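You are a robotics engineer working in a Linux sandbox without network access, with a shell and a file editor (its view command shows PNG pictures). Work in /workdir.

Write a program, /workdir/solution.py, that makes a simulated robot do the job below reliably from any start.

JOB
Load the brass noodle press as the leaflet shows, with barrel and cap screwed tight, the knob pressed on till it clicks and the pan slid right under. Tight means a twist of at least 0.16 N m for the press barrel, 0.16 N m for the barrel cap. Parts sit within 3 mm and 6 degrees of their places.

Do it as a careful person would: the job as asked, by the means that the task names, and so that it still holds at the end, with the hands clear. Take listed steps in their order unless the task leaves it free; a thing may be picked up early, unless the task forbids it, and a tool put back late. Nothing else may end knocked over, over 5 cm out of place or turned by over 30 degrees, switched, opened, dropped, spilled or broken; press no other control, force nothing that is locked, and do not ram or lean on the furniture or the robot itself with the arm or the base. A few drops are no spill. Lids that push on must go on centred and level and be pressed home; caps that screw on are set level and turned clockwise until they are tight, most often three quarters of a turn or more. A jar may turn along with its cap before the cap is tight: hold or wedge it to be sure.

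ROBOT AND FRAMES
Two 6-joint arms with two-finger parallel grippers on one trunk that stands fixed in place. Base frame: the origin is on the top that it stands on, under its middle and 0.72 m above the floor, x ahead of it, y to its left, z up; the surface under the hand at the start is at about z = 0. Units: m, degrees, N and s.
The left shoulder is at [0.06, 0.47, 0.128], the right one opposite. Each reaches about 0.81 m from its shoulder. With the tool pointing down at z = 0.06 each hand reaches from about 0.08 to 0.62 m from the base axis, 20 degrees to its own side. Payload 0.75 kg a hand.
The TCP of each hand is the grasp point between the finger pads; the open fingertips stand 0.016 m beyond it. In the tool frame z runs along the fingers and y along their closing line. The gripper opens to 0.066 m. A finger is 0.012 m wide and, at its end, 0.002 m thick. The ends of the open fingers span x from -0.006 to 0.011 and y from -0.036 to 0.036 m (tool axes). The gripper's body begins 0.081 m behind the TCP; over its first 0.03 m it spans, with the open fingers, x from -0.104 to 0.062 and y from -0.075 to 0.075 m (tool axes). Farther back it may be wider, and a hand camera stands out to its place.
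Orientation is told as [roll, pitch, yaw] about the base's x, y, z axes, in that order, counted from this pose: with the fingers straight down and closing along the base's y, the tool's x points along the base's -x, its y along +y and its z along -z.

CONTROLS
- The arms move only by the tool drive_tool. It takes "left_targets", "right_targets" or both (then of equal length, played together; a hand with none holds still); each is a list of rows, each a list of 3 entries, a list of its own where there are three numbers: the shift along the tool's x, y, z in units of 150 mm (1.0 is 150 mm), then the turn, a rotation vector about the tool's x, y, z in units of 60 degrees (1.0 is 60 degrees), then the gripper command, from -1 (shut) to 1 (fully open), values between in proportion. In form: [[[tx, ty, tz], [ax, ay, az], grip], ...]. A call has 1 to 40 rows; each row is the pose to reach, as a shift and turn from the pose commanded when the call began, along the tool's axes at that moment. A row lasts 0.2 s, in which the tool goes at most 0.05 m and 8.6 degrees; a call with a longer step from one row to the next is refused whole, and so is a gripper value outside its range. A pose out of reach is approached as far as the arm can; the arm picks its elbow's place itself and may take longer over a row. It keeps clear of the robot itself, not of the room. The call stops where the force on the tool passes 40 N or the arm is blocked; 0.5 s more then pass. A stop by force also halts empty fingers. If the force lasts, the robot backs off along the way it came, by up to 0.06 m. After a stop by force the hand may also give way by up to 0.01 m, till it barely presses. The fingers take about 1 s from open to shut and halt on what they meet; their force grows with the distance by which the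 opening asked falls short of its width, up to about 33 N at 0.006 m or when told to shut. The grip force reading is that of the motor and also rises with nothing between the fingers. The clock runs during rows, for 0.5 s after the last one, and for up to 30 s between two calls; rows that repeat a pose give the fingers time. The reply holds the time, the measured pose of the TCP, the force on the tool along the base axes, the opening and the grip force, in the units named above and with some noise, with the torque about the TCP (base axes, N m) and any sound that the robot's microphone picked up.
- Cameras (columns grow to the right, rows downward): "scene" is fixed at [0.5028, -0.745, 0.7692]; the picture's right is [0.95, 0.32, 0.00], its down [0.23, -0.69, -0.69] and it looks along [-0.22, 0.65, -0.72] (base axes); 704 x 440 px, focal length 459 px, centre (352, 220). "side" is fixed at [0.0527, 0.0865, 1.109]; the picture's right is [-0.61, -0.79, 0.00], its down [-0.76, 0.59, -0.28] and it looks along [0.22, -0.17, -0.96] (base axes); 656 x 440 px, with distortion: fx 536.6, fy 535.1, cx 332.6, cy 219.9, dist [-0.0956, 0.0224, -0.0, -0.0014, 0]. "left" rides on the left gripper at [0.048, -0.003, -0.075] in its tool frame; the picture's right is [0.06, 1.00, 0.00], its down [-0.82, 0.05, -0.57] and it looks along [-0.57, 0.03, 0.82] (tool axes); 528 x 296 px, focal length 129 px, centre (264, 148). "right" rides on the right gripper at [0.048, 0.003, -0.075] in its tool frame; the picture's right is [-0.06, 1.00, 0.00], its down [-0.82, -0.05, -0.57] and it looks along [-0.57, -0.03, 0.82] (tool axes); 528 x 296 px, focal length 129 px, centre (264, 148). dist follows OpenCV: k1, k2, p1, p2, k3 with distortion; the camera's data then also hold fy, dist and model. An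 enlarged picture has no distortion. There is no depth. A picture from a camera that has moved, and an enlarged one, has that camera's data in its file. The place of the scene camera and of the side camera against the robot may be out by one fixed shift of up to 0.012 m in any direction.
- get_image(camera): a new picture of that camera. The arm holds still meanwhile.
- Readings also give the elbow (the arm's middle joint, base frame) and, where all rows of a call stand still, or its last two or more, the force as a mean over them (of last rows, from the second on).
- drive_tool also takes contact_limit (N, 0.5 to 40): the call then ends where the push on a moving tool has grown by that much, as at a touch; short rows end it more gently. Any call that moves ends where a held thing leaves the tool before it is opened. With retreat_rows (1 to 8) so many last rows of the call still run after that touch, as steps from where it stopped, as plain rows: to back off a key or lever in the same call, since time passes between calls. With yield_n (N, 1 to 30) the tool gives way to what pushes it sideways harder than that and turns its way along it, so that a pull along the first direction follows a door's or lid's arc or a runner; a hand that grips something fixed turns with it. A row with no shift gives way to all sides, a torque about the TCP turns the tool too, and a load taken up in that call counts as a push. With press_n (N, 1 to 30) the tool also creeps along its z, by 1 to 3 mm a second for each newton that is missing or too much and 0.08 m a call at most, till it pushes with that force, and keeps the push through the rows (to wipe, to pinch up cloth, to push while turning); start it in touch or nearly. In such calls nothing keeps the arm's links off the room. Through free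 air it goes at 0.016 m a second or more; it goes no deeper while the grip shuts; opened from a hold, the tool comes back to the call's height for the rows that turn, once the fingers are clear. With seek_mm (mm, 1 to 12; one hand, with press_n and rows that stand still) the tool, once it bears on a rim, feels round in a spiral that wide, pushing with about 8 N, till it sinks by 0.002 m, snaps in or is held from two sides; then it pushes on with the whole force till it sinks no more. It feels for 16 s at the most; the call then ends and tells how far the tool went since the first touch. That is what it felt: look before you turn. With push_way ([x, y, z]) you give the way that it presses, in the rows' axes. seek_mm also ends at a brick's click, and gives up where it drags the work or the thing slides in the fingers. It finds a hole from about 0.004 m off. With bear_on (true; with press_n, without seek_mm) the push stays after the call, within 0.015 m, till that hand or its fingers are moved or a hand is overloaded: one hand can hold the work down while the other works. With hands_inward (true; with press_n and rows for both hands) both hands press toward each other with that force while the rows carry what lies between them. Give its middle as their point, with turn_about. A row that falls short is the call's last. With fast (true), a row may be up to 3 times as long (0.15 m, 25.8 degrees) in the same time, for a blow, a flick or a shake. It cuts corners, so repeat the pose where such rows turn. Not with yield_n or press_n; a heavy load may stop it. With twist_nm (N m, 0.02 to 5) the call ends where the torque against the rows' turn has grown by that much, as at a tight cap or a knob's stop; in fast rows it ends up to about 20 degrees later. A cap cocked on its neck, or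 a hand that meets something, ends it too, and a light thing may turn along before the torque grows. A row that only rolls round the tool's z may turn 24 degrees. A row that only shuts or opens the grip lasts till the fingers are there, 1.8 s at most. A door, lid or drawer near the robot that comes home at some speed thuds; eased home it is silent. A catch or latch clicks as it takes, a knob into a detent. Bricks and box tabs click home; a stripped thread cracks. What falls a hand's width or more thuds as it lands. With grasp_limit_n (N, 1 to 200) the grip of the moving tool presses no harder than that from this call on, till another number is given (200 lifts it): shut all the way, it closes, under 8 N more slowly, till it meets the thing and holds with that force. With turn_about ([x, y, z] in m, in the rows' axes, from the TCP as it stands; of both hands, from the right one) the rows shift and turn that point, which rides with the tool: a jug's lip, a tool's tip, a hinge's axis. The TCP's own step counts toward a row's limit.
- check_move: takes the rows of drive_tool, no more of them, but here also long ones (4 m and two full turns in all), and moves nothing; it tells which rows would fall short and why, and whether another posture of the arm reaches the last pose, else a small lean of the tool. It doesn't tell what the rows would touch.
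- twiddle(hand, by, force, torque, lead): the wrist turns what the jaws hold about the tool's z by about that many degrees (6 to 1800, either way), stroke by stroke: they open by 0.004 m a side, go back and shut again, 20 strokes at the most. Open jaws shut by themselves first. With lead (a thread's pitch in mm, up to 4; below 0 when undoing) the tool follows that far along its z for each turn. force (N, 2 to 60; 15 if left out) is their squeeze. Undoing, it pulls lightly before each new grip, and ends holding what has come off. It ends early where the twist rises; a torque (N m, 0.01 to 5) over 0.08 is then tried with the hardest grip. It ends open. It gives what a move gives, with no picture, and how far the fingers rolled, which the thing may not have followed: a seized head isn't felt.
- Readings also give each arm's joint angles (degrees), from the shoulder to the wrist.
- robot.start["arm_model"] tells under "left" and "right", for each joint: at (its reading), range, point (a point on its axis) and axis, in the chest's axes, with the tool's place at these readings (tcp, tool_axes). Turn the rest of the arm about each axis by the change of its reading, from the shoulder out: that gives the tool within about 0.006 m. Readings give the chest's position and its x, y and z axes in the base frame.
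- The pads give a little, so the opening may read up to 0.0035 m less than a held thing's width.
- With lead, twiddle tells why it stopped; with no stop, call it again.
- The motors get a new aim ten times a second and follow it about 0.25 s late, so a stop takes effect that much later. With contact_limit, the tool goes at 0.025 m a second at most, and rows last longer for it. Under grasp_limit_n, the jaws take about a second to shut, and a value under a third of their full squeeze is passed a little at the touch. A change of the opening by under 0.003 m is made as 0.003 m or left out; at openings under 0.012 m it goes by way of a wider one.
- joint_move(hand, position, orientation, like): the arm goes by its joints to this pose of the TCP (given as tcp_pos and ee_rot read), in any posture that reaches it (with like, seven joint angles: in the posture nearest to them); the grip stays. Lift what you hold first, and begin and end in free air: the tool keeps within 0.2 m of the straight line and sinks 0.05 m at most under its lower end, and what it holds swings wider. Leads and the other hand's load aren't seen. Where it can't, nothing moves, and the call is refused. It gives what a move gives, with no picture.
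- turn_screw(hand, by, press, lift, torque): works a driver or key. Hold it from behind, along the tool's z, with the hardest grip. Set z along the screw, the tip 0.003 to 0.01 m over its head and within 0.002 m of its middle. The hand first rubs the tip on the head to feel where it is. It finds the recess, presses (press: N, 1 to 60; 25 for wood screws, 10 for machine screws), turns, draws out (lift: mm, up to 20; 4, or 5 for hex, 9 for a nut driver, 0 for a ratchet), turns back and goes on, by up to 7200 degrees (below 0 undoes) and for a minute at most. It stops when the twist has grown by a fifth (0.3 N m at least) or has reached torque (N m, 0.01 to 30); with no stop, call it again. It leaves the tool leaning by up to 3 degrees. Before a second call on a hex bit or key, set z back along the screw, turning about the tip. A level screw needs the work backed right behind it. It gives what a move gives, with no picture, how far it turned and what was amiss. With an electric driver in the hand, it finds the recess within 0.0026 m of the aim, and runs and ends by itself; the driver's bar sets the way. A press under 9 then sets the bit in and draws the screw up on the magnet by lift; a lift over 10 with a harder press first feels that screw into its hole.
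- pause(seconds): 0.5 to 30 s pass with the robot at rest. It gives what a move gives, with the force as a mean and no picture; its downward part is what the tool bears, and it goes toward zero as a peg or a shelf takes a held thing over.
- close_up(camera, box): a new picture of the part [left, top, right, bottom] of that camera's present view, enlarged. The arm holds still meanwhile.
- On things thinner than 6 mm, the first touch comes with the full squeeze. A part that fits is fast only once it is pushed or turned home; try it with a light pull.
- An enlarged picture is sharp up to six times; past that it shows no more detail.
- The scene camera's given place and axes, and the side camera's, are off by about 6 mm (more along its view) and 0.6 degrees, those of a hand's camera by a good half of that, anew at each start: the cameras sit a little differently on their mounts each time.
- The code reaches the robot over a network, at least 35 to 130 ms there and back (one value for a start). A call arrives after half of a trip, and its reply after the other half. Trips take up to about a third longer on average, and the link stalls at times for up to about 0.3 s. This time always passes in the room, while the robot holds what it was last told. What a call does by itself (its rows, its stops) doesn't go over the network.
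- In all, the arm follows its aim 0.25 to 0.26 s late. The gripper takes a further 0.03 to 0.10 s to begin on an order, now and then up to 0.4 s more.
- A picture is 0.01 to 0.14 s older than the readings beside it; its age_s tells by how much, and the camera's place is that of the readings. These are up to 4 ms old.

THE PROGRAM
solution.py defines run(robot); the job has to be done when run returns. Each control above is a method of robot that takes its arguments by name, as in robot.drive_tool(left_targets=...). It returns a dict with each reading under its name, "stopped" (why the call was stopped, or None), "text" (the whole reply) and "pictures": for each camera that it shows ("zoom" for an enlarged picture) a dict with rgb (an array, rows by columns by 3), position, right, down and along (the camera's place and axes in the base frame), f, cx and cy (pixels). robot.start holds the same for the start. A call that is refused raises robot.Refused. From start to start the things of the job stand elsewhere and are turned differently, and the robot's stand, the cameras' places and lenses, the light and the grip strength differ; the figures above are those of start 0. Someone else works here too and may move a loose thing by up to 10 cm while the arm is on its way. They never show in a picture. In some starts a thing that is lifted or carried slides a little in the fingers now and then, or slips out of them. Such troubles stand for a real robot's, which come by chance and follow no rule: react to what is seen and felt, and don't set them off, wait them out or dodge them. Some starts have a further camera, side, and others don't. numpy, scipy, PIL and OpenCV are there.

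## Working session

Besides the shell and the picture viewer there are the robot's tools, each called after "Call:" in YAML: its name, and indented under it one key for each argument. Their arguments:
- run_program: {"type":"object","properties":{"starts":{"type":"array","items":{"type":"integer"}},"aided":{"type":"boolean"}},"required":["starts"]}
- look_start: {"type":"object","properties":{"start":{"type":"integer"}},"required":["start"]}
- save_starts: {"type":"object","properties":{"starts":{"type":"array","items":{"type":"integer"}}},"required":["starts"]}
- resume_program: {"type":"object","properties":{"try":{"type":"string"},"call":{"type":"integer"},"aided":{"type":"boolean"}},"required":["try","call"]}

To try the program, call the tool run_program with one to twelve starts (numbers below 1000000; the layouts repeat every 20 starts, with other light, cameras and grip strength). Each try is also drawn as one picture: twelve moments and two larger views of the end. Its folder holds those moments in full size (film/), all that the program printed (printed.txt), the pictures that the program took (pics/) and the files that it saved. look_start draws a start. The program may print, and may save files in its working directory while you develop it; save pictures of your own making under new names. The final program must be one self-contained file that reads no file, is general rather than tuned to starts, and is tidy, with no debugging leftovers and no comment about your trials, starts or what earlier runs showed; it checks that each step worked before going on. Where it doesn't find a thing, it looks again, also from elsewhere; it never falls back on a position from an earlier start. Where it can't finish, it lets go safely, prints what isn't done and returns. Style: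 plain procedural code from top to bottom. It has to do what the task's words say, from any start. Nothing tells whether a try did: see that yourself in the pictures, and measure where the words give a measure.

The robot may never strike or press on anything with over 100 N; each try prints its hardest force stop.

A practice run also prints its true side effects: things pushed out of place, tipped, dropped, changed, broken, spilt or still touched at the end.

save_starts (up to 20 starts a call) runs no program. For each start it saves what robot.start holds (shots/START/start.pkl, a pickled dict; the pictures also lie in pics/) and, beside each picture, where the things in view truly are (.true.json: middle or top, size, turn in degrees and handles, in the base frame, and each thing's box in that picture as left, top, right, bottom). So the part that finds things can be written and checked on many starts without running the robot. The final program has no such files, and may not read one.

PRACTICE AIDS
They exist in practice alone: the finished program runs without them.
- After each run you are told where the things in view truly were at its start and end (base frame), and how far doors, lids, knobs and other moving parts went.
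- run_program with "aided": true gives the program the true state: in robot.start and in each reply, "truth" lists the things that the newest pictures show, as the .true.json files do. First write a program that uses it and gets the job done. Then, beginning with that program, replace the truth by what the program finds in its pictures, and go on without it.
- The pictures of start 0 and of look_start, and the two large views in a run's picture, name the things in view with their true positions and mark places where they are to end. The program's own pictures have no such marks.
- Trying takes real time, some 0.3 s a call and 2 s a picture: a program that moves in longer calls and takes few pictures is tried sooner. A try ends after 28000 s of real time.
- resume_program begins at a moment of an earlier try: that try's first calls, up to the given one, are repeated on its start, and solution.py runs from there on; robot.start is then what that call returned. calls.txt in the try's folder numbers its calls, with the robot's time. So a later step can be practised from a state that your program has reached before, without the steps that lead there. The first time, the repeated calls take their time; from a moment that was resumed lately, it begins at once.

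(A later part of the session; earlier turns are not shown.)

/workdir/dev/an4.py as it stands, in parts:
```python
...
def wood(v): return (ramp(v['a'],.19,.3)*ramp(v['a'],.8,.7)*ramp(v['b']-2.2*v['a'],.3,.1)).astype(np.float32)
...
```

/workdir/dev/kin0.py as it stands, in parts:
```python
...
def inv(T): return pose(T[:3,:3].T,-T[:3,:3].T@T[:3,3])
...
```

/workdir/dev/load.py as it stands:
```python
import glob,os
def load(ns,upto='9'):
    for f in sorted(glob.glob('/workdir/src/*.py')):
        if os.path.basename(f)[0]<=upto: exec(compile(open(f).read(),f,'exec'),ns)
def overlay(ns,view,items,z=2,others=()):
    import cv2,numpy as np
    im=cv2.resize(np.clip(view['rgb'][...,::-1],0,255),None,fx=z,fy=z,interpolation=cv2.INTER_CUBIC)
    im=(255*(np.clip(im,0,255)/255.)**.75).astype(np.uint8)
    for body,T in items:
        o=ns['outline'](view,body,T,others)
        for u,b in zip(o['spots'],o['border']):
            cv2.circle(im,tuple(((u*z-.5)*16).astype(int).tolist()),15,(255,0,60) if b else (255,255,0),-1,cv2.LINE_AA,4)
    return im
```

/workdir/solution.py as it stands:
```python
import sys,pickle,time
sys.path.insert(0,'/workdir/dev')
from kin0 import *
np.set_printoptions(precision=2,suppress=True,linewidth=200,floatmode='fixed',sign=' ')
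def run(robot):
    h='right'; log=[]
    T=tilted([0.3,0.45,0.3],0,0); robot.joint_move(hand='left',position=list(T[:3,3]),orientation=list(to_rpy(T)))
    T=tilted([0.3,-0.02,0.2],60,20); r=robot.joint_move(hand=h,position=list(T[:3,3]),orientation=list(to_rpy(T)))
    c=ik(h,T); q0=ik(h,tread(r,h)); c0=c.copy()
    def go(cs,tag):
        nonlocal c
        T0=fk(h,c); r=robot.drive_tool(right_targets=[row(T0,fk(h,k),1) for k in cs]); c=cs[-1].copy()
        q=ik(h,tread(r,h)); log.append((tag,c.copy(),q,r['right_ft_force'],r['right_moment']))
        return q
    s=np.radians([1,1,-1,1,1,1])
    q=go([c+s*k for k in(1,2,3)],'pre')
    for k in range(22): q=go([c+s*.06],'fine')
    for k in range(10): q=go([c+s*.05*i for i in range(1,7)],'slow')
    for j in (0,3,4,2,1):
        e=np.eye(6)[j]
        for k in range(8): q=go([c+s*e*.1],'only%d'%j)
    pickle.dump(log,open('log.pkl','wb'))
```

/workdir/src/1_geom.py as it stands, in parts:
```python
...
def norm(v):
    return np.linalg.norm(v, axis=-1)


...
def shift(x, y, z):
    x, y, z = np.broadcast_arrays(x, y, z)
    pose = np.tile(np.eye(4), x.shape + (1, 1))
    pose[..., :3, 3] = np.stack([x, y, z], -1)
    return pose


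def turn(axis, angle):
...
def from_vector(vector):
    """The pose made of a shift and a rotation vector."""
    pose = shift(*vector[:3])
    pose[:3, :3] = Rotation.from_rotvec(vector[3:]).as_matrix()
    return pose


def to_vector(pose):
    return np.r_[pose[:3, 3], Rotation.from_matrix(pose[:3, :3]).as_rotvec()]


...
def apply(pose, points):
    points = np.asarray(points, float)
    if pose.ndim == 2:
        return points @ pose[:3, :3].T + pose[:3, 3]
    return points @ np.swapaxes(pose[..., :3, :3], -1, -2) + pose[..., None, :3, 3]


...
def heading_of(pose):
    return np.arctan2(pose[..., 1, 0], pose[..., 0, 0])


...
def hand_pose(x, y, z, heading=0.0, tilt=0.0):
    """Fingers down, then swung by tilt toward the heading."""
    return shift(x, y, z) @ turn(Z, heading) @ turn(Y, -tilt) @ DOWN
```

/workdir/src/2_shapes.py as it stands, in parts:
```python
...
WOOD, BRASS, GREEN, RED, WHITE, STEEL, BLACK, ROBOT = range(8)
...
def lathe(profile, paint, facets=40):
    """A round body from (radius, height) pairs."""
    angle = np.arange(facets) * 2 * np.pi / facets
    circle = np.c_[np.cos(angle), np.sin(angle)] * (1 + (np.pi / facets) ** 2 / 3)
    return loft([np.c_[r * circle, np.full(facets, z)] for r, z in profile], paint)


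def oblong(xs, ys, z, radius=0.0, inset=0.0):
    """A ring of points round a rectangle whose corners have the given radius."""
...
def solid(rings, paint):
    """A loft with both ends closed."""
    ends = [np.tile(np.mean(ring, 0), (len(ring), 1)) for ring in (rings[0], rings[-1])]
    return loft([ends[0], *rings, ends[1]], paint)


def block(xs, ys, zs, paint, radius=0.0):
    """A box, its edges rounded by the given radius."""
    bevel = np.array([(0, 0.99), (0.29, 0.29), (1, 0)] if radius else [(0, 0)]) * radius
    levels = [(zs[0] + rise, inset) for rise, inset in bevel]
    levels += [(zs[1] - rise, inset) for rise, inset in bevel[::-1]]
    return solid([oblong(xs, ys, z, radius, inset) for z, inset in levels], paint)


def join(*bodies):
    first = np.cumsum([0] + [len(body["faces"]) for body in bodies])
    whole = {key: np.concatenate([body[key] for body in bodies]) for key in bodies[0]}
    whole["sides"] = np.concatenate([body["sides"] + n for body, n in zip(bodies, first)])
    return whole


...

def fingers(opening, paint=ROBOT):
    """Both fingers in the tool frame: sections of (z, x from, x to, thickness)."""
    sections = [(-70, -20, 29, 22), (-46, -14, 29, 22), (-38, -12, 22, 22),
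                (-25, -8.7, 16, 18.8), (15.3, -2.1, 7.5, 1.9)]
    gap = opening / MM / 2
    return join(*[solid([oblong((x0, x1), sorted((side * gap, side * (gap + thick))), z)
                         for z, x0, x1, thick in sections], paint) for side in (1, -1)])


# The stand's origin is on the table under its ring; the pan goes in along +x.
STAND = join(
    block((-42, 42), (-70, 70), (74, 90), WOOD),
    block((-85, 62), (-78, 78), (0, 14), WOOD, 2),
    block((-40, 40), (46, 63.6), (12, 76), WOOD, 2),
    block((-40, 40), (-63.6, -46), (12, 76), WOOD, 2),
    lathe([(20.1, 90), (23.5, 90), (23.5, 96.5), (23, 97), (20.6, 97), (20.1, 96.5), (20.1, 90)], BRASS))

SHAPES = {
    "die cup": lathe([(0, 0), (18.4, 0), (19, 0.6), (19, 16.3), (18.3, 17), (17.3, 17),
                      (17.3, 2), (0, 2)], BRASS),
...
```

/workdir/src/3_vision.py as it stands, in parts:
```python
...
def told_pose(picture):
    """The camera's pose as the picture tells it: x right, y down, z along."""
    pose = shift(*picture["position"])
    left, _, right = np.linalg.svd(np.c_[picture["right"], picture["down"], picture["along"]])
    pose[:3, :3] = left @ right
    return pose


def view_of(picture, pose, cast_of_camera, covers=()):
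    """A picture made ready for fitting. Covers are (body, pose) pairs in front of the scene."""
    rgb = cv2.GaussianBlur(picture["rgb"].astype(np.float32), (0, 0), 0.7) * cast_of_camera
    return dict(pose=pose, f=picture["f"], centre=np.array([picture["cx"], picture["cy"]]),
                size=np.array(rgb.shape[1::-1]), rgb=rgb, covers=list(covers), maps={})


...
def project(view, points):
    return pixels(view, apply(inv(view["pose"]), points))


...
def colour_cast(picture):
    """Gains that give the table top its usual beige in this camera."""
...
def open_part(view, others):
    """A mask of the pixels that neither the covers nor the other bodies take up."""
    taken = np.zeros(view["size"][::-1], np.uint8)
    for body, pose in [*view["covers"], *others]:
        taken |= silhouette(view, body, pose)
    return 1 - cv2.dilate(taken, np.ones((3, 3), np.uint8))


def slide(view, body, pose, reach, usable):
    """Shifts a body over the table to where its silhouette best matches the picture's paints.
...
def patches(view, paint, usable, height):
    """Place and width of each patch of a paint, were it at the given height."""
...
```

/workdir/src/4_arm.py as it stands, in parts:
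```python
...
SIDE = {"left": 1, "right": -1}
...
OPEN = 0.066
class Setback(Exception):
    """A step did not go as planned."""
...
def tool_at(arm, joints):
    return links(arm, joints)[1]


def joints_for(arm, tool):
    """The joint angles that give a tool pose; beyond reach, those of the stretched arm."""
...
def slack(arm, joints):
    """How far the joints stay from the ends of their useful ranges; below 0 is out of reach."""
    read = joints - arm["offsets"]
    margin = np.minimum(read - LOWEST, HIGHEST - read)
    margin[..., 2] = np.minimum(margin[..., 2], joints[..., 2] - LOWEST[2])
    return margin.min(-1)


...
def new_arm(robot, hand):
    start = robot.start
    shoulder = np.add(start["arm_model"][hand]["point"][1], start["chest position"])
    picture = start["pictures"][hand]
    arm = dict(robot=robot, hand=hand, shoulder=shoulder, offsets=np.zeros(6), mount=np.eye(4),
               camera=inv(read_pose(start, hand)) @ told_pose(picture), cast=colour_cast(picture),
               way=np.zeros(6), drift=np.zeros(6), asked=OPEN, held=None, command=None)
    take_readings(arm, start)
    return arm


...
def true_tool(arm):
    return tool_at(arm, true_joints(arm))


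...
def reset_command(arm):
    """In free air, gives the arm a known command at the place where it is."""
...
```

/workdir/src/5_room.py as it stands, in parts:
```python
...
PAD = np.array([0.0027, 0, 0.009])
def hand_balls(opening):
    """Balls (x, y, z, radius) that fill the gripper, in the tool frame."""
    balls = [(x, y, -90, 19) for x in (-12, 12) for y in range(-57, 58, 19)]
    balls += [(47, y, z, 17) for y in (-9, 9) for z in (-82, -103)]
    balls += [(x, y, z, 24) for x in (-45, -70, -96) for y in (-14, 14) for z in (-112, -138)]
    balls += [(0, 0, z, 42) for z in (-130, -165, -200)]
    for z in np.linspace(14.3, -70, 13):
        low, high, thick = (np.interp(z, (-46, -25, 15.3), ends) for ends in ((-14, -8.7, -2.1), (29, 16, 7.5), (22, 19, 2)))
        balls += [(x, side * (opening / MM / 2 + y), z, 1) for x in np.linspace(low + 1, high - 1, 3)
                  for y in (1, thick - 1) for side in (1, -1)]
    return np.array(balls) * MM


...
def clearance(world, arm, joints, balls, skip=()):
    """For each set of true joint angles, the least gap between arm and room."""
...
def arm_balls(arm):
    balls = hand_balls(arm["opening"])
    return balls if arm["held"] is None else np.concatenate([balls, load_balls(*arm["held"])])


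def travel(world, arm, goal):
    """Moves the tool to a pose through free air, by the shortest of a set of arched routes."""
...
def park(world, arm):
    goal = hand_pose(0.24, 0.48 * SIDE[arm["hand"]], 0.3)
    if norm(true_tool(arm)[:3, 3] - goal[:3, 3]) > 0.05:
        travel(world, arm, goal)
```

View /workdir/dev/a.png

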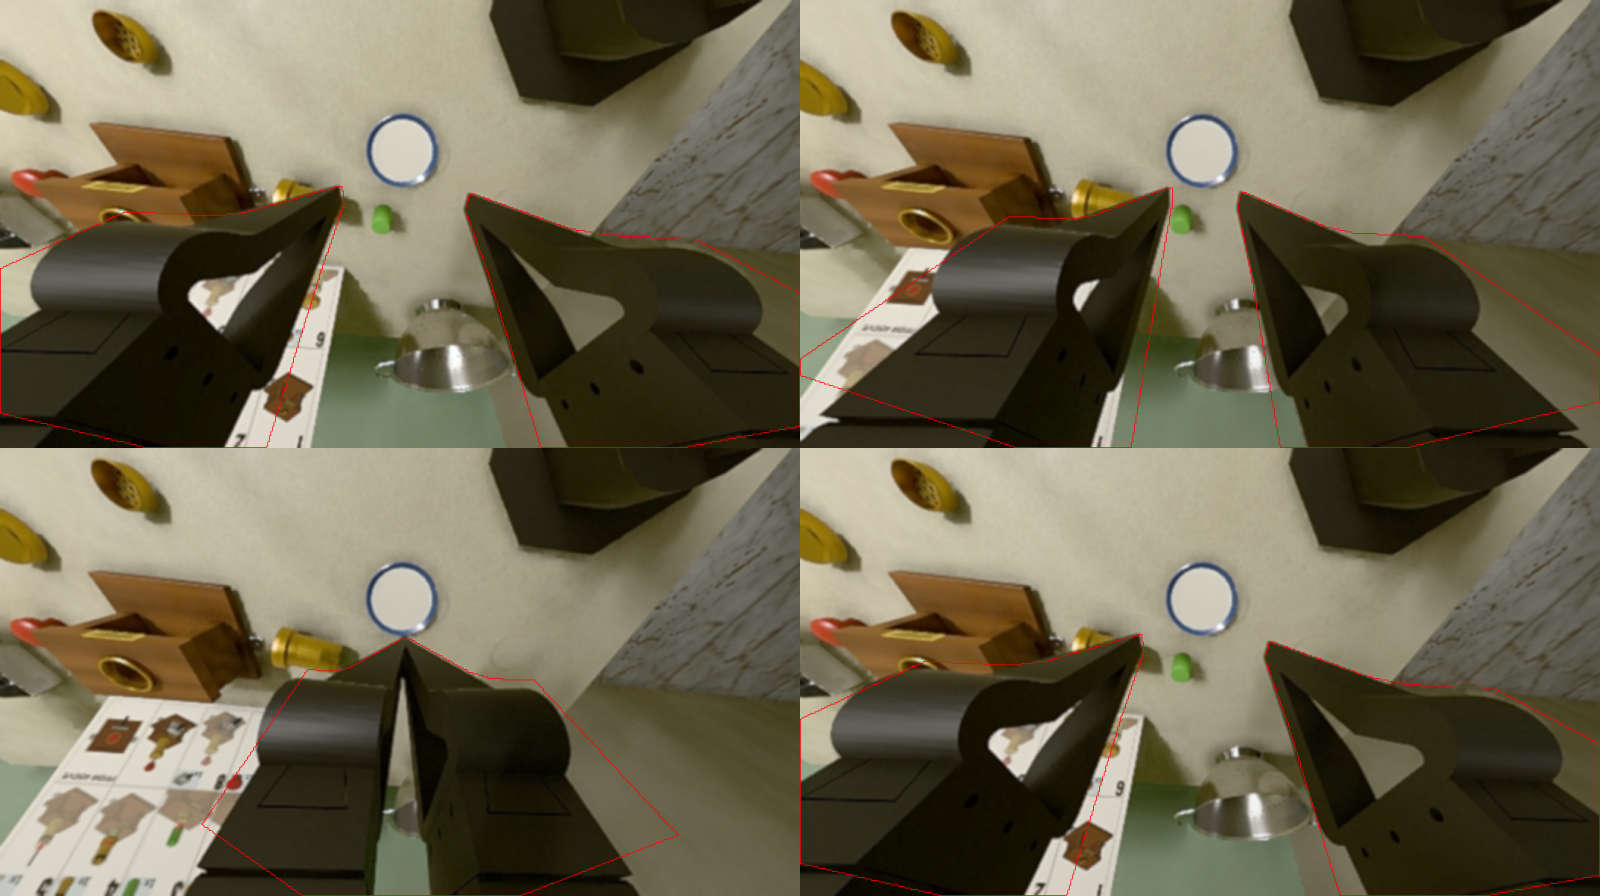

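```bash
cd /workdir && python3 - <<'EOF'
import re
s=open('src/2_shapes.py').read()
old=s[s.index('def fingers('):s.index("# The stand's origin")]
new='''# Sections of a finger in the tool frame: z, x from, x to, thickness.
FINGER = np.array([(-70, -20, 29, 22), (-46, -14, 29, 22), (-38, -12, 22, 22),
                   (-25, -8.7, 16, 18.8), (15.3, -2.1, 7.5, 1.9)])


def fingers(opening, sections=FINGER, paint=ROBOT):
    gap = opening / MM / 2
    return join(*[solid([oblong((x0, x1), sorted((side * gap, side * (gap + thick))), z)
                         for z, x0, x1, thick in sections], paint) for side in (1, -1)])


'''
s=s.replace(old,new)
s=s.replace('''# The stand's origin is on the table under its ring; the pan goes in along +x.
STAND = join(
    block((-42, 42), (-70, 70), (74, 90), WOOD),
    block((-85, 62), (-78, 78), (0, 14), WOOD, 2),
    block((-40, 40), (46, 63.6), (12, 76), WOOD, 2),
    block((-40, 40), (-63.6, -46), (12, 76), WOOD, 2),
    lathe([(20.1, 90), (23.5, 90), (23.5, 96.5), (23, 97), (20.6, 97), (20.1, 96.5), (20.1, 90)], BRASS))

SHAPES = {
''','''# Each thing's origin is in the middle of its foot. The pan goes into the stand along +x.
SHAPES = {
    "stand": join(
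        block((-42, 42), (-70, 70), (74, 90), WOOD),
        block((-85, 62), (-78, 78), (0, 14), WOOD, 2),
        block((-40, 40), (46, 63.6), (12, 76), WOOD, 2),
        block((-40, 40), (-63.6, -46), (12, 76), WOOD, 2),
        lathe([(20.1, 90), (23.5, 90), (23.5, 96.5), (23, 97), (20.6, 97), (20.1, 96.5), (20.1, 90)], BRASS)),
''')
open('src/2_shapes.py','w').write(s)
s=open('src/5_room.py').read()
s=s.replace('''        low, high, thick = (np.interp(z, (-46, -25, 15.3), ends) for ends in ((-14, -8.7, -2.1), (29, 16, 7.5), (22, 19, 2)))
''','''        low, high, thick = (np.interp(z, FINGER[:, 0], column) for column in FINGER.T[1:])
''')
open('src/5_room.py','w').write(s)
s=open('src/4_arm.py').read()
s=s.replace('''               way=np.zeros(6), drift=np.zeros(6), asked=OPEN, held=None, command=None)''','''               sightings=[], tips=None, way=np.zeros(6), drift=np.zeros(6), asked=OPEN, held=None, command=None)''')
open('src/4_arm.py','w').write(s)
EOF
cat > src/6_look.py <<'EOF'


# ---------------------------------------------------------------- looking

RING = np.array([0, 0, 0.097])


def corners(name, pose, margin=0.0):
    """The corners of a box round a thing."""
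    points = SHAPES[name]["faces"].reshape(-1, 3)
    spans = zip(points.min(0) - margin, points.max(0) + margin)
    return apply(pose, np.stack(np.meshgrid(*spans), -1).reshape(-1, 3))


def bodies(world, skip=()):
    return [(SHAPES[name], pose) for name, pose in world["things"].items() if name in SHAPES and name not in skip]


def enlarge(robot, camera, pose, points):
    """A new picture of the part of the camera's view that holds the points, or of all of it."""
    lens = view_of(robot.start["pictures"][camera], pose, np.float32(1))
    low, high = np.zeros(2), lens["size"]
    if points is not None:
        spots = np.clip(project(lens, points), low, high)
        size = lens["size"] * np.clip(np.max((np.ptp(spots, axis=0) + 8) / lens["size"]), 1 / 6, 1)
        low = np.clip((spots.min(0) + spots.max(0) - size) / 2, 0, lens["size"] - size)
        high = low + size
    return robot.close_up(camera=camera, box=[float(value) for value in (*low, *high)])["pictures"]["zoom"]


def look(arm, points=None):
    """A view from the hand's camera, enlarged round the points."""
    camera = arm["camera"] @ arm["mount"]
    picture = enlarge(arm["robot"], arm["hand"], true_tool(arm) @ camera, points)
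    read = joints_for(arm, told_pose(picture) @ inv(arm["camera"]))
    tool = tool_at(arm, read + arm["offsets"])
    covers = [(fingers(arm["opening"]), tool)]
    if arm["held"] is not None:
        covers.append((SHAPES[arm["held"][0]], tool @ arm["held"][1]))
    return dict(view_of(picture, tool @ camera, arm["cast"], covers), read=read, tool=tool)


def look_fixed(world, camera, points=None):
    """A view from a fixed camera, enlarged round the points."""
    pose, cast_of_camera = world["cameras"][camera]
    return view_of(enlarge(world["robot"], camera, pose, points), pose, cast_of_camera)


def viewpoint(world, arm, target, distance, heading=0.0, tilt=20 * DEG):
    """A free tool pose from which the camera has the target clear of the fingers.

    Heading (counted from the arm's own direction) and tilt are kept as nearly as can be.
    """
    bearing = np.arctan2(*(target - arm["shoulder"])[[Y, X]])
    headings, tilts = np.mgrid[-120:121:15, 0:71:7].reshape(2, -1) * DEG
    sight = arm["camera"][:3, 3] + distance * np.array([-np.sin(10 * DEG), 0, np.cos(10 * DEG)])
    poses = shift(*target) @ hand_pose(0, 0, 0, bearing + headings, tilts) @ shift(*-sight)
    joints = joints_for(arm, poses)
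    good = (slack(arm, joints) > 3 * DEG) & (clearance(world, arm, joints, arm_balls(arm)) > 0.03)
    if not good.any():
        raise Setback(f"the {arm['hand']} arm has no place to look from")
    return poses[good][np.argmin(np.hypot(headings - heading, 2 * (tilts - tilt))[good])]


def calibrate(world):
    """Finds the stand's place, the joints' offsets and the cameras' mounts that best explain all sightings."""
    arms, stand = list(world["arms"].values()), world["things"]["stand"]
    scales = np.r_[[1.2 * DEG] * 3, [3 * DEG] * 3, [3 * MM] * 3, [0.35 * DEG] * 3]

    def placed(values):
        return shift(*values[:2], 0) @ stand @ turn(Z, values[2])

    def misses(values):
        rows = [values[:3] / [0.03, 0.03, 0.2]]
        for arm, own in zip(arms, values[3:].reshape(-1, 12)):
            camera = arm["camera"] @ from_vector(own[6:])
            rows.append(own / scales)
            if arm["tips"] is not None:
                rows.append((apply(inv(camera), PAD) - arm["tips"]) / (0.5 * MM))
            if arm["sightings"]:
                read, seen, weight = map(np.array, zip(*arm["sightings"]))
                errors = inv(placed(values) @ shift(*RING)) @ tool_at(arm, read + own[:6]) @ camera @ seen
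                errors = np.c_[errors[:, :3, 3], Rotation.from_matrix(errors[:, :3, :3]).as_rotvec()]
                errors = np.einsum("nij,nj->ni", weight, errors)
                rows.append((errors / (1 + norm(errors)[:, None] ** 2 / 25) ** 0.25).ravel())
        return np.concatenate(rows)

    begin = np.concatenate([np.zeros(3)] + [np.r_[arm["offsets"], to_vector(arm["mount"])] for arm in arms])
    values = least_squares(misses, begin, x_scale=0.01, max_nfev=12).x
    for arm, own in zip(arms, values[3:].reshape(-1, 12)):
        arm["offsets"], arm["mount"] = own[:6], from_vector(own[6:])
    world["things"] = {name: placed(values) @ inv(stand) @ pose for name, pose in world["things"].items()}


def fit_stand(world, view, rough=False):
    """Fits the stand to a view, whose camera may be centimetres off if rough."""
    stand, others = world["things"]["stand"], bodies(world, ["stand"])
    if rough:
        stand = slide(view, SHAPES["stand"], stand, 0.08, open_part(view, others))[0]
    spread = np.array([0.01, 0.01, 0.01, 0.03, 0.03, 0.03]) * (3 if rough else 0.5)
    return fit([view], SHAPES["stand"], stand, spread, 0.02 if rough else 0.004, others, apply(stand, RING))


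def sight_stand(world, arm, rough=False):
    """Looks at the stand and learns from it where the hand is. Tells whether it saw the stand."""
    view = look(arm, corners("stand", world["things"]["stand"], 0.04 if rough else 0.003))
    found = fit_stand(world, view, rough)
    if found["score"] < 0.5 or found["count"] < 60:
        return False
    doubt = np.linalg.inv(found["known"]) + np.diag([0.25 * MM] * 3 + [0.1 * DEG] * 3) ** 2
    weight = np.linalg.cholesky(np.linalg.inv(doubt)).T
    arm["sightings"].append((view["read"], inv(view["pose"]) @ found["pose"] @ shift(*RING), weight))
    calibrate(world)
    return True


def sight_fingers(arm):
    """Measures where the camera has the open fingers' pads."""
    tips = fingers(arm["opening"], FINGER[-2:], BLACK)
    view = look(arm, apply(true_tool(arm), [(0.012, y, -0.005) for y in (-0.046, 0.046)]))
    view["covers"] = [(fingers(arm["opening"], FINGER[:-1], BLACK), view["tool"])]
    found = fit([view], tips, view["tool"], [0.004] * 3 + [0.003] * 3, 0.004, pivot=apply(view["tool"], PAD))
    if found["score"] > 0.35:
        arm["tips"] = apply(inv(view["pose"]) @ found["pose"], PAD)


def find_stand(view):
    """The best fit of the stand to a view's patches of wood."""
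    usable, best = open_part(view, []), dict(score=0.0)
    for place, width in patches(view, WOOD, usable, 0.06):
        for heading in (0, 20 * DEG, -20 * DEG) if width > 0.05 else ():
            pose, match = slide(view, SHAPES["stand"], shift(*place[:2], 0) @ turn(Z, heading), 0.1, usable)
            found = fit([view], SHAPES["stand"], pose, [0.03, 0.03, 0.02, 0.03, 0.03, 0.2], 0.02)
            if match > 0.3 and found["score"] > best["score"]:
                best = found
    return best


def register_camera(world, camera):
    """Corrects a fixed camera's pose by where it sees the stand."""
    stand, (pose, cast_of_camera) = world["things"]["stand"], world["cameras"][camera]
    found = fit([look_fixed(world, camera, corners("stand", stand, 0.02))], SHAPES["stand"], stand,
                [0.015] * 3 + [0.01] * 3, 0.02, bodies(world, ["stand"]))
    if found["score"] > 0.45:
        world["cameras"][camera] = stand @ inv(found["pose"]) @ pose, cast_of_camera


def get_bearings(world):
    """Finds the stand, and by it the true places of both hands and of all cameras."""
    arms = list(world["arms"].values())
    for arm in arms:
        reset_command(arm)
        park(world, arm)
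    found = max((find_stand(look_fixed(world, camera)) for camera in world["cameras"]), key=lambda f: f["score"])
    for arm, x in [(arm, x) for x in (0.3, 0.18, 0.42) for arm in arms]:
        if found["score"] < 0.55:
            travel(world, arm, viewpoint(world, arm, np.array([x, 0, 0.05]), 0.4))
            found = find_stand(look(arm))
            park(world, arm)
    if found["score"] < 0.55:
        raise Setback("the stand is nowhere to be seen")
    world["things"]["stand"] = shift(*found["pose"][:2, 3], 0) @ turn(Z, heading_of(found["pose"]))
    for arm in arms:
        sight_fingers(arm)
        for distance, heading, tilt in [(0.36, 0, 25), (0.3, 60, 14), (0.25, 0, 0), (0.27, -50, 28), (0.22, 0, 42),
                                        (0.32, 30, 35), (0.32, -30, 7), (0.3, 0, 21)]:
            if len(arm["sightings"]) < 5:
                target = apply(world["things"]["stand"], [0, 0, 0.06])
                travel(world, arm, viewpoint(world, arm, target, distance, heading * DEG, tilt * DEG))
                sight_stand(world, arm, rough=len(arm["sightings"]) < 3)
        if len(arm["sightings"]) < 3:
            raise Setback(f"the {arm['hand']} camera does not make out the stand")
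        park(world, arm)
    for camera in world["cameras"]:
        register_camera(world, camera)


def new_world(robot):
    cameras = {name: (told_pose(picture), colour_cast(picture))
               for name, picture in robot.start["pictures"].items() if name not in SIDE}
    return dict(robot=robot, arms={hand: new_arm(robot, hand) for hand in SIDE}, cameras=cameras, things={})
EOF
cat > dev/hooks.py <<'EOF'


# ================= development hooks (not part of the final program)
import os as _os, pickle as _pickle, sys as _sys, time as _time, copy as _copy
_sys.path.insert(0, '/workdir/dev')
from load import overlay as _overlay
np.set_printoptions(precision=2, suppress=True, linewidth=200)
_state = dict(calls=0, clock=0.0, n=0, truth={}, views=[])

class _Robot:
    def __init__(self, robot): self._r = robot; self.start = robot.start; self.Refused = robot.Refused; _note(robot.start)
    def __getattr__(self, name):
        f = getattr(self._r, name)
        def g(**k):
            _state['calls'] += 1
            r = f(**k); _note(r)
            if r.get('stopped') or 'heard' in r['text'].lower() or 'sound' in r['text'].lower() or name in ('twiddle',) or 'press_n' in k:
                print('  [%d %s] %s' % (_state['calls'], name, _short(r)))
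            return r
        return g
def _short(r):
    return ' | '.join(l for l in r['text'].split('\n') if not l.startswith(('left_', 'right_', 'chest', 'clock', 'truth')))[:600] + ' stopped=%s' % r.get('stopped')
def _note(r):
    _state['clock'] = r.get('clock', _state['clock'])
    for t in r.get('truth') or []: _state['truth'][t['name']] = t
def say(*a): print('[%d %.0fs]' % (_state['calls'], _state['clock']), *a)
def snap(view, items, tag, others=()):
    _state['n'] += 1
    im = _overlay(globals(), view, items, 2 if view['size'][0] < 600 else 1.5, others)
    cv2.imwrite('ov_%03d_%s.jpg' % (_state['n'], tag.replace(' ', '_')), im, [cv2.IMWRITE_JPEG_QUALITY, 88])
def slim(view):
    return dict(view, rgb=view['rgb'].astype(np.float16), maps={})
def checkpoint(world, tag):
    w = dict(world, robot=None, arms={h: dict(a, robot=None) for h, a in world['arms'].items()})
    start = {k: v for k, v in world['robot'].start.items()}
    _pickle.dump((w, _state['calls'], start), open('ck_%s.pkl' % tag.replace(' ', '_'), 'wb')); say('checkpoint', tag)
def restore(robot, path):
    w, _state['calls'], robot.start = _pickle.load(open(path, 'rb'))
    w['robot'] = robot
    for a in w['arms'].values(): a['robot'] = robot
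    return w
EOF
cat > dev/exp1.py <<'EOF'
_fs=fit_stand
def fit_stand(world,view,rough=False):
    f=_fs(world,view,rough); S=world['things']['stand']
    say('stand fit %.2f n%d'%(f['score'],f['count']),'miss',(apply(f['pose'],RING)-apply(S,RING))*1000,to_vector(f['pose']@inv(S))[3:]/DEG)
    if f['score']<.7: snap(view,[(SHAPES['stand'],f['pose'])],'stand')
    return f
def run(robot):
    robot=_Robot(robot); world=new_world(robot); views=[]
    get_bearings(world)
    say(world['things']['stand'][:3,3]*1000,heading_of(world['things']['stand'])/DEG)
    for a in world['arms'].values(): say(a['offsets']/DEG,to_vector(a['mount'])[:3]*1000,to_vector(a['mount'])[3:]/DEG,None if a['tips'] is None else (apply(inv(a['camera']@a['mount']),PAD)-a['tips'])*1000)
    checkpoint(world,'bearings')
    for c in world['cameras']:
        views.append((c,slim(look_fixed(world,c))))
        for y in (-.25,.25): views.append((c,slim(look_fixed(world,c,np.array([[x,y+d,0] for x in(0,.6) for d in (-.27,.27)])))))
    for h,a in world['arms'].items():
        s=SIDE[h]
        for x,y,z,t in((.3,.38,.3,0),(.3,.3,.3,24)):
            travel(world,a,hand_pose(x,s*y,z,-s*90*DEG,t*DEG))
            for k in (-1,1): views.append((h,slim(look(a,apply(true_tool(a),[[0.048+.3*u,.3*v,.225] for u in(.2,-.55) for v in (-.2*k,1.1*k)])))))
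        sight_stand(world,a)
        park(world,a)
    _pickle.dump((views,world['things'],_state['truth']),open('views.pkl','wb'))
EOF
cat > build.sh <<'EOF'
#!/bin/bash
# usage: build.sh            final program
#        build.sh dev/x.py   with development hooks
cd /workdir
if [ $# -eq 0 ]; then cat src/*.py > solution.py; else cat src/*.py dev/hooks.py "$@" > solution.py; fi
python3 -m py_compile solution.py && python3 -m pyflakes solution.py 2>/dev/null | head
EOF
chmod +x build.sh && ./build.sh dev/exp1.py
```

```text
(no output)
```

Call:
run_program:
  starts: [2]
  aided: true

```text
start 2: the program ran to its end; ended at 62 s after 54 calls; force stops 0; side effects: none; picture: runs/010_start2/film.png
truly, at the start (base frame, m): die cup middle [0.16, 0.015, 0.009], turned -82.0 degrees; pandan dough middle [0.336, 0.281, 0.023], turned 105.0 degrees; piston middle [0.132, -0.195, 0.044], turned 1.0 degrees; catch pan middle [0.414, -0.344, 0.02], turned 8.0 degrees; press barrel middle [0.321, 0.177, 0.026], turned 78.0 degrees; barrel cap middle [0.217, -0.149, 0.009], turned -159.0 degrees; push knob middle [0.334, -0.193, 0.016], turned 24.0 degrees; leaflet middle [0.565, 0.0, 0.133], turned -91.0 degrees; flat dough saucer middle [0.24, 0.3, 0.003], turned -90.0 degrees
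truly, at the end (base frame, m): die cup middle [0.16, 0.015, 0.009], turned -82.0 degrees; pandan dough middle [0.336, 0.281, 0.023], turned 105.0 degrees; piston middle [0.132, -0.195, 0.044], turned 1.0 degrees; catch pan middle [0.414, -0.344, 0.02], turned 8.0 degrees; press barrel middle [0.321, 0.177, 0.026], turned 78.0 degrees; barrel cap middle [0.217, -0.149, 0.009], turned -159.0 degrees; push knob middle [0.334, -0.193, 0.016], turned 24.0 degrees; flat dough saucer middle [0.24, 0.3, 0.003], turned -90.0 degrees
[9 11s] stand fit 0.85 n162 miss [-0.2  -4.94 -3.95] [ 1.64 -0.81 -2.35]
[11 14s] stand fit 0.91 n175 miss [ 0.27  2.48 -2.33] [ 0.39  0.73 -0.67]
[13 17s] stand fit 0.92 n194 miss [ 1.1  -0.47  0.1 ] [-0.23  0.15  0.  ]
[15 19s] stand fit 0.76 n213 miss [-0.16 -0.3  -0.23] [ 0.11  0.4  -0.24]
[17 22s] stand fit 0.78 n208 miss [-1.14  0.94  0.42] [ 0.08 -0.43  0.03]
[21 29s] stand fit 0.80 n164 miss [-15.66  11.6   11.83] [ 3.42  1.61 -0.74]
[23 32s] stand fit 0.86 n169 miss [1.38 0.22 1.26] [0.75 0.57 0.34]
[25 35s] stand fit 0.87 n201 miss [-1.22 -0.39  0.21] [ 0.05 -0.05 -0.22]
[27 37s] stand fit 0.80 n211 miss [-0.85  0.33  1.66] [ 0.35 -0.34  0.41]
[29 40s] stand fit 0.83 n212 miss [-0.94 -0.13  0.16] [-0.09  0.11  0.21]
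[32 44s] [330.05  -4.36   0.  ] -0.5384920058907232
[32 44s] [-0.63  0.04  0.09  0.13 -1.25 -2.89] [-0.96 -0.52 -3.31] [ 0.27 -0.19 -0.14] [ 1.    0.27 -0.43]
[32 44s] [ 0.38  0.81 -0.57 -3.05  1.98 -0.35] [0.83 0.68 3.44] [ 0.03  0.   -0.03] [-0.52  0.06 -0.24]
[32 44s] checkpoint bearings
[45 49s] stand fit 0.76 n210 miss [-0.08 -0.24 -0.69] [0.06 0.15 0.02]
[53 58s] stand fit 0.75 n210 miss [ 0.01 -0.38  0.12] [ 0.13  0.3  -0.03]
```

```bash
cd /workdir && python3 - <<'EOF'
s=open('dev/hooks.py').read()
s=s.replace("def say(*a): print('[%d %.0fs]' % (_state['calls'], _state['clock']), *a)","def say(*a):\n    with open('log.txt', 'a') as f: print('[%d %.0fs]' % (_state['calls'], _state['clock']), *a, file=f)")
s=s.replace("print('  [%d %s] %s' % (_state['calls'], name, _short(r)))","say('  <%s> %s' % (name, _short(r)))")
open('dev/hooks.py','w').write(s)
EOF
./build.sh dev/exp1.py
```

```text
(no output)
```

Call:
run_program:
  starts: [20,21,23,24,25,26,27,28,29,30]
  aided: true

```text
start 20: the program ran to its end; ended at 61 s after 54 calls; force stops 0; side effects: none; picture: runs/011_start20/film.png
truly, at the start (base frame, m): die cup middle [0.118, -0.005, 0.009], turned 62.0 degrees; pandan dough middle [0.218, 0.289, 0.023], turned 11.0 degrees; piston middle [0.164, -0.271, 0.044], turned 170.0 degrees; catch pan middle [0.469, -0.33, 0.02], turned 157.0 degrees; press barrel middle [0.478, 0.2, 0.026], turned 30.0 degrees; barrel cap middle [0.316, -0.121, 0.009], turned -36.0 degrees; push knob middle [0.478, -0.156, 0.016], turned -50.0 degrees; leaflet middle [0.681, 0.077, 0.133], turned -86.0 degrees; flat dough saucer middle [0.29, 0.35, 0.003], turned -90.0 degrees
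truly, at the end (base frame, m): die cup middle [0.118, -0.005, 0.009], turned 62.0 degrees; pandan dough middle [0.218, 0.289, 0.023], turned 11.0 degrees; piston middle [0.164, -0.271, 0.044], turned 170.0 degrees; catch pan middle [0.469, -0.33, 0.02], turned 157.0 degrees; press barrel middle [0.478, 0.2, 0.026], turned 30.0 degrees; barrel cap middle [0.316, -0.121, 0.009], turned -36.0 degrees; push knob middle [0.478, -0.156, 0.016], turned -50.0 degrees; flat dough saucer middle [0.29, 0.35, 0.003], turned -90.0 degrees

start 21: the program ran to its end; ended at 64 s after 54 calls; force stops 0; side effects: none; picture: runs/011_start21/film.png
truly, at the start (base frame, m): die cup middle [0.184, 0.201, 0.009], turned 157.0 degrees; pandan dough middle [0.039, -0.082, 0.023], turned -102.0 degrees; piston middle [0.124, 0.083, 0.044], turned 42.0 degrees; catch pan middle [0.332, -0.373, 0.02], turned 180.0 degrees; press barrel middle [0.311, 0.057, 0.026], turned 93.0 degrees; barrel cap middle [0.024, -0.2, 0.009], turned 178.0 degrees; push knob middle [0.14, -0.241, 0.016], turned 57.0 degrees; leaflet middle [0.479, -0.051, 0.133], turned -87.0 degrees; flat dough saucer middle [0.09, 0.25, 0.003], turned -90.0 degrees; colander middle [0.47, 0.39, 0.063], turned -82.0 degrees
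truly, at the end (base frame, m): die cup middle [0.184, 0.201, 0.009], turned 157.0 degrees; pandan dough middle [0.039, -0.082, 0.023], turned -102.0 degrees; piston middle [0.124, 0.083, 0.044], turned 42.0 degrees; catch pan middle [0.332, -0.373, 0.02], turned 180.0 degrees; press barrel middle [0.311, 0.057, 0.026], turned 93.0 degrees; barrel cap middle [0.024, -0.2, 0.009], turned 178.0 degrees; push knob middle [0.14, -0.241, 0.016], turned 57.0 degrees; colander middle [0.47, 0.39, 0.063], turned -82.0 degrees; flat dough saucer middle [0.09, 0.25, 0.003], turned -90.0 degrees

start 23: the program ran to its end; ended at 63 s after 54 calls; force stops 0; side effects: none; picture: runs/011_start23/film.png
truly, at the start (base frame, m): die cup middle [0.442, 0.081, 0.009], turned -133.0 degrees; pandan dough middle [0.412, 0.388, 0.023], turned 63.0 degrees; piston middle [0.196, -0.21, 0.044], turned -25.0 degrees; catch pan middle [0.347, -0.259, 0.02], turned -134.0 degrees; press barrel middle [0.333, 0.259, 0.026], turned 15.0 degrees; barrel cap middle [0.321, -0.034, 0.009], turned -140.0 degrees; push knob middle [0.125, -0.097, 0.016], turned 167.0 degrees; flat dough saucer middle [0.24, 0.4, 0.003], turned -90.0 degrees; leaflet middle [0.634, 0.059, 0.133], turned -90.0 degrees
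truly, at the end (base frame, m): die cup middle [0.442, 0.081, 0.009], turned -133.0 degrees; pandan dough middle [0.412, 0.388, 0.023], turned 63.0 degrees; piston middle [0.196, -0.21, 0.044], turned -25.0 degrees; catch pan middle [0.347, -0.259, 0.02], turned -134.0 degrees; press barrel middle [0.333, 0.259, 0.026], turned 15.0 degrees; barrel cap middle [0.321, -0.034, 0.009], turned -140.0 degrees; push knob middle [0.125, -0.097, 0.016], turned 167.0 degrees; flat dough saucer middle [0.24, 0.4, 0.003], turned -90.0 degrees

start 24: the program ran to its end; ended at 61 s after 54 calls; force stops 0; side effects: none; picture: runs/011_start24/film.png
truly, at the start (base frame, m): die cup middle [0.128, 0.111, 0.009], turned -25.0 degrees; pandan dough middle [0.195, 0.1, 0.023], turned 5.0 degrees; piston middle [0.514, -0.098, 0.044], turned 40.0 degrees; catch pan middle [0.251, -0.366, 0.02], turned -145.0 degrees; press barrel middle [0.386, 0.139, 0.026], turned -136.0 degrees; barrel cap middle [0.199, -0.11, 0.009], turned 91.0 degrees; push knob middle [0.265, -0.157, 0.016], turned 174.0 degrees; flat dough saucer middle [0.29, 0.25, 0.003], turned -90.0 degrees; leaflet middle [0.686, -0.034, 0.133], turned -92.0 degrees
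truly, at the end (base frame, m): die cup middle [0.128, 0.111, 0.009], turned -25.0 degrees; pandan dough middle [0.195, 0.1, 0.023], turned 5.0 degrees; piston middle [0.514, -0.098, 0.044], turned 40.0 degrees; catch pan middle [0.251, -0.366, 0.02], turned -145.0 degrees; press barrel middle [0.386, 0.139, 0.026], turned -136.0 degrees; barrel cap middle [0.199, -0.11, 0.009], turned 91.0 degrees; push knob middle [0.265, -0.157, 0.016], turned 174.0 degrees; flat dough saucer middle [0.29, 0.25, 0.003], turned -90.0 degrees

start 25: the program ran to its end; ended at 61 s after 54 calls; force stops 0; side effects: none; picture: runs/011_start25/film.png
truly, at the start (base frame, m): die cup middle [0.144, 0.06, 0.009], turned 175.0 degrees; pandan dough middle [0.186, 0.117, 0.023], turned -20.0 degrees; piston middle [0.43, -0.194, 0.044], turned 68.0 degrees; catch pan middle [0.392, -0.352, 0.02], turned 32.0 degrees; press barrel middle [0.411, 0.234, 0.026], turned -74.0 degrees; barrel cap middle [0.321, -0.197, 0.009], turned 7.0 degrees; push knob middle [0.081, -0.124, 0.016], turned -8.0 degrees; flat dough saucer middle [0.24, 0.3, 0.003], turned -90.0 degrees; leaflet middle [0.6, 0.001, 0.133], turned -88.0 degrees
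truly, at the end (base frame, m): die cup middle [0.144, 0.06, 0.009], turned 175.0 degrees; pandan dough middle [0.186, 0.117, 0.023], turned -20.0 degrees; piston middle [0.43, -0.194, 0.044], turned 68.0 degrees; catch pan middle [0.392, -0.352, 0.02], turned 32.0 degrees; press barrel middle [0.411, 0.234, 0.026], turned -74.0 degrees; barrel cap middle [0.321, -0.197, 0.009], turned 7.0 degrees; push knob middle [0.081, -0.124, 0.016], turned -8.0 degrees; flat dough saucer middle [0.24, 0.3, 0.003], turned -90.0 degrees

start 26: the program ran to its end; ended at 64 s after 54 calls; force stops 0; side effects: none; picture: runs/011_start26/film.png
truly, at the start (base frame, m): die cup middle [0.166, -0.054, 0.009], turned -27.0 degrees; pandan dough middle [0.324, 0.391, 0.023], turned 179.0 degrees; piston middle [0.39, 0.116, 0.044], turned 139.0 degrees; catch pan middle [0.367, -0.282, 0.02], turned -136.0 degrees; press barrel middle [0.434, 0.204, 0.026], turned -18.0 degrees; barrel cap middle [0.403, -0.126, 0.009], turned 92.0 degrees; push knob middle [0.098, -0.246, 0.016], turned 90.0 degrees; leaflet middle [0.621, 0.03, 0.133], turned -83.0 degrees; flat dough saucer middle [0.24, 0.3, 0.003], turned -90.0 degrees
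truly, at the end (base frame, m): die cup middle [0.166, -0.054, 0.009], turned -27.0 degrees; pandan dough middle [0.324, 0.391, 0.023], turned 179.0 degrees; piston middle [0.39, 0.116, 0.044], turned 139.0 degrees; catch pan middle [0.367, -0.282, 0.02], turned -136.0 degrees; press barrel middle [0.434, 0.204, 0.026], turned -18.0 degrees; barrel cap middle [0.403, -0.126, 0.009], turned 92.0 degrees; push knob middle [0.098, -0.246, 0.016], turned 90.0 degrees; flat dough saucer middle [0.24, 0.3, 0.003], turned -90.0 degrees

start 27: the program ran to its end; ended at 65 s after 54 calls; force stops 0; side effects: none; picture: runs/011_start27/film.png
truly, at the start (base frame, m): die cup middle [0.148, -0.151, 0.009], turned -125.0 degrees; pandan dough middle [0.24, 0.078, 0.023], turned 64.0 degrees; piston middle [0.175, -0.064, 0.044], turned -32.0 degrees; catch pan middle [0.447, -0.434, 0.02], turned -23.0 degrees; press barrel middle [0.408, 0.14, 0.026], turned 132.0 degrees; barrel cap middle [0.258, -0.203, 0.009], turned -67.0 degrees; push knob middle [0.27, -0.327, 0.016], turned -129.0 degrees; flat dough saucer middle [0.24, 0.25, 0.003], turned -90.0 degrees; leaflet middle [0.615, -0.054, 0.133], turned -94.0 degrees
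truly, at the end (base frame, m): die cup middle [0.148, -0.151, 0.009], turned -125.0 degrees; pandan dough middle [0.24, 0.078, 0.023], turned 64.0 degrees; piston middle [0.175, -0.064, 0.044], turned -32.0 degrees; catch pan middle [0.447, -0.434, 0.02], turned -23.0 degrees; press barrel middle [0.408, 0.14, 0.026], turned 132.0 degrees; barrel cap middle [0.258, -0.203, 0.009], turned -67.0 degrees; push knob middle [0.27, -0.327, 0.016], turned -129.0 degrees; flat dough saucer middle [0.24, 0.25, 0.003], turned -90.0 degrees

start 28: the program ran to its end; ended at 61 s after 54 calls; force stops 0; side effects: none; picture: runs/011_start28/film.png
truly, at the start (base frame, m): die cup middle [0.063, 0.248, 0.009], turned 101.0 degrees; pandan dough middle [0.347, 0.215, 0.023], turned -84.0 degrees; piston middle [0.389, -0.18, 0.044], turned 87.0 degrees; catch pan middle [0.337, -0.306, 0.02], turned -25.0 degrees; press barrel middle [0.283, 0.259, 0.026], turned 92.0 degrees; barrel cap middle [0.122, -0.202, 0.009], turned -41.0 degrees; push knob middle [0.225, -0.369, 0.016], turned -4.0 degrees; flat dough saucer middle [0.19, 0.25, 0.003], turned -90.0 degrees; leaflet middle [0.563, -0.106, 0.133], turned -98.0 degrees; colander middle [0.57, 0.39, 0.063], turned -82.0 degrees
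truly, at the end (base frame, m): die cup middle [0.063, 0.248, 0.009], turned 101.0 degrees; pandan dough middle [0.347, 0.215, 0.023], turned -84.0 degrees; piston middle [0.389, -0.18, 0.044], turned 87.0 degrees; catch pan middle [0.337, -0.306, 0.02], turned -25.0 degrees; press barrel middle [0.283, 0.259, 0.026], turned 92.0 degrees; barrel cap middle [0.122, -0.202, 0.009], turned -41.0 degrees; push knob middle [0.225, -0.369, 0.016], turned -4.0 degrees; flat dough saucer middle [0.19, 0.25, 0.003], turned -90.0 degrees; colander middle [0.57, 0.39, 0.063], turned -82.0 degrees

start 29: the program ran to its end; ended at 63 s after 54 calls; force stops 0; side effects: none; picture: runs/011_start29/film.png
truly, at the start (base frame, m): die cup middle [0.124, -0.11, 0.009], turned 120.0 degrees; pandan dough middle [0.383, 0.336, 0.029], turned 82.0 degrees; piston middle [0.04, -0.147, 0.044], turned 20.0 degrees; catch pan middle [0.307, -0.44, 0.02], turned 91.0 degrees; press barrel middle [0.257, 0.136, 0.026], turned -174.0 degrees; barrel cap middle [0.307, -0.217, 0.009], turned -93.0 degrees; push knob middle [0.186, -0.364, 0.016], turned 63.0 degrees; flat dough saucer middle [0.362, 0.305, 0.003], turned -86.0 degrees; colander middle [0.62, 0.39, 0.063], turned -82.0 degrees; leaflet middle [0.533, -0.094, 0.133], turned -85.0 degrees
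truly, at the end (base frame, m): die cup middle [0.124, -0.11, 0.009], turned 120.0 degrees; pandan dough middle [0.383, 0.336, 0.029], turned 82.0 degrees; piston middle [0.04, -0.147, 0.044], turned 20.0 degrees; catch pan middle [0.307, -0.44, 0.02], turned 91.0 degrees; press barrel middle [0.257, 0.136, 0.026], turned -174.0 degrees; barrel cap middle [0.307, -0.217, 0.009], turned -93.0 degrees; push knob middle [0.186, -0.364, 0.016], turned 63.0 degrees; flat dough saucer middle [0.362, 0.305, 0.003], turned -86.0 degrees

start 30: the program ran to its end; ended at 62 s after 54 calls; force stops 0; side effects: none; picture: runs/011_start30/film.png
truly, at the start (base frame, m): die cup middle [0.322, 0.357, 0.009], turned -109.0 degrees; pandan dough middle [0.254, 0.376, 0.015], turned -33.0 degrees; piston middle [0.206, -0.057, 0.044], turned 68.0 degrees; catch pan middle [0.561, -0.31, 0.02], turned 169.0 degrees; press barrel middle [0.193, 0.128, 0.026], turned 121.0 degrees; barrel cap middle [0.183, -0.144, 0.009], turned -17.0 degrees; push knob middle [0.309, -0.302, 0.016], turned 52.0 degrees; leaflet middle [0.511, 0.022, 0.133], turned -94.0 degrees; flat dough saucer middle [0.215, 0.303, 0.003], turned -75.0 degrees
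truly, at the end (base frame, m): die cup middle [0.322, 0.357, 0.009], turned -109.0 degrees; pandan dough middle [0.254, 0.376, 0.015], turned -33.0 degrees; piston middle [0.206, -0.057, 0.044], turned 68.0 degrees; catch pan middle [0.561, -0.31, 0.02], turned 169.0 degrees; press barrel middle [0.193, 0.128, 0.026], turned 121.0 degrees; barrel cap middle [0.183, -0.144, 0.009], turned -17.0 degrees; push knob middle [0.309, -0.302, 0.016], turned 52.0 degrees; flat dough saucer middle [0.215, 0.303, 0.003], turned -75.0 degrees
```

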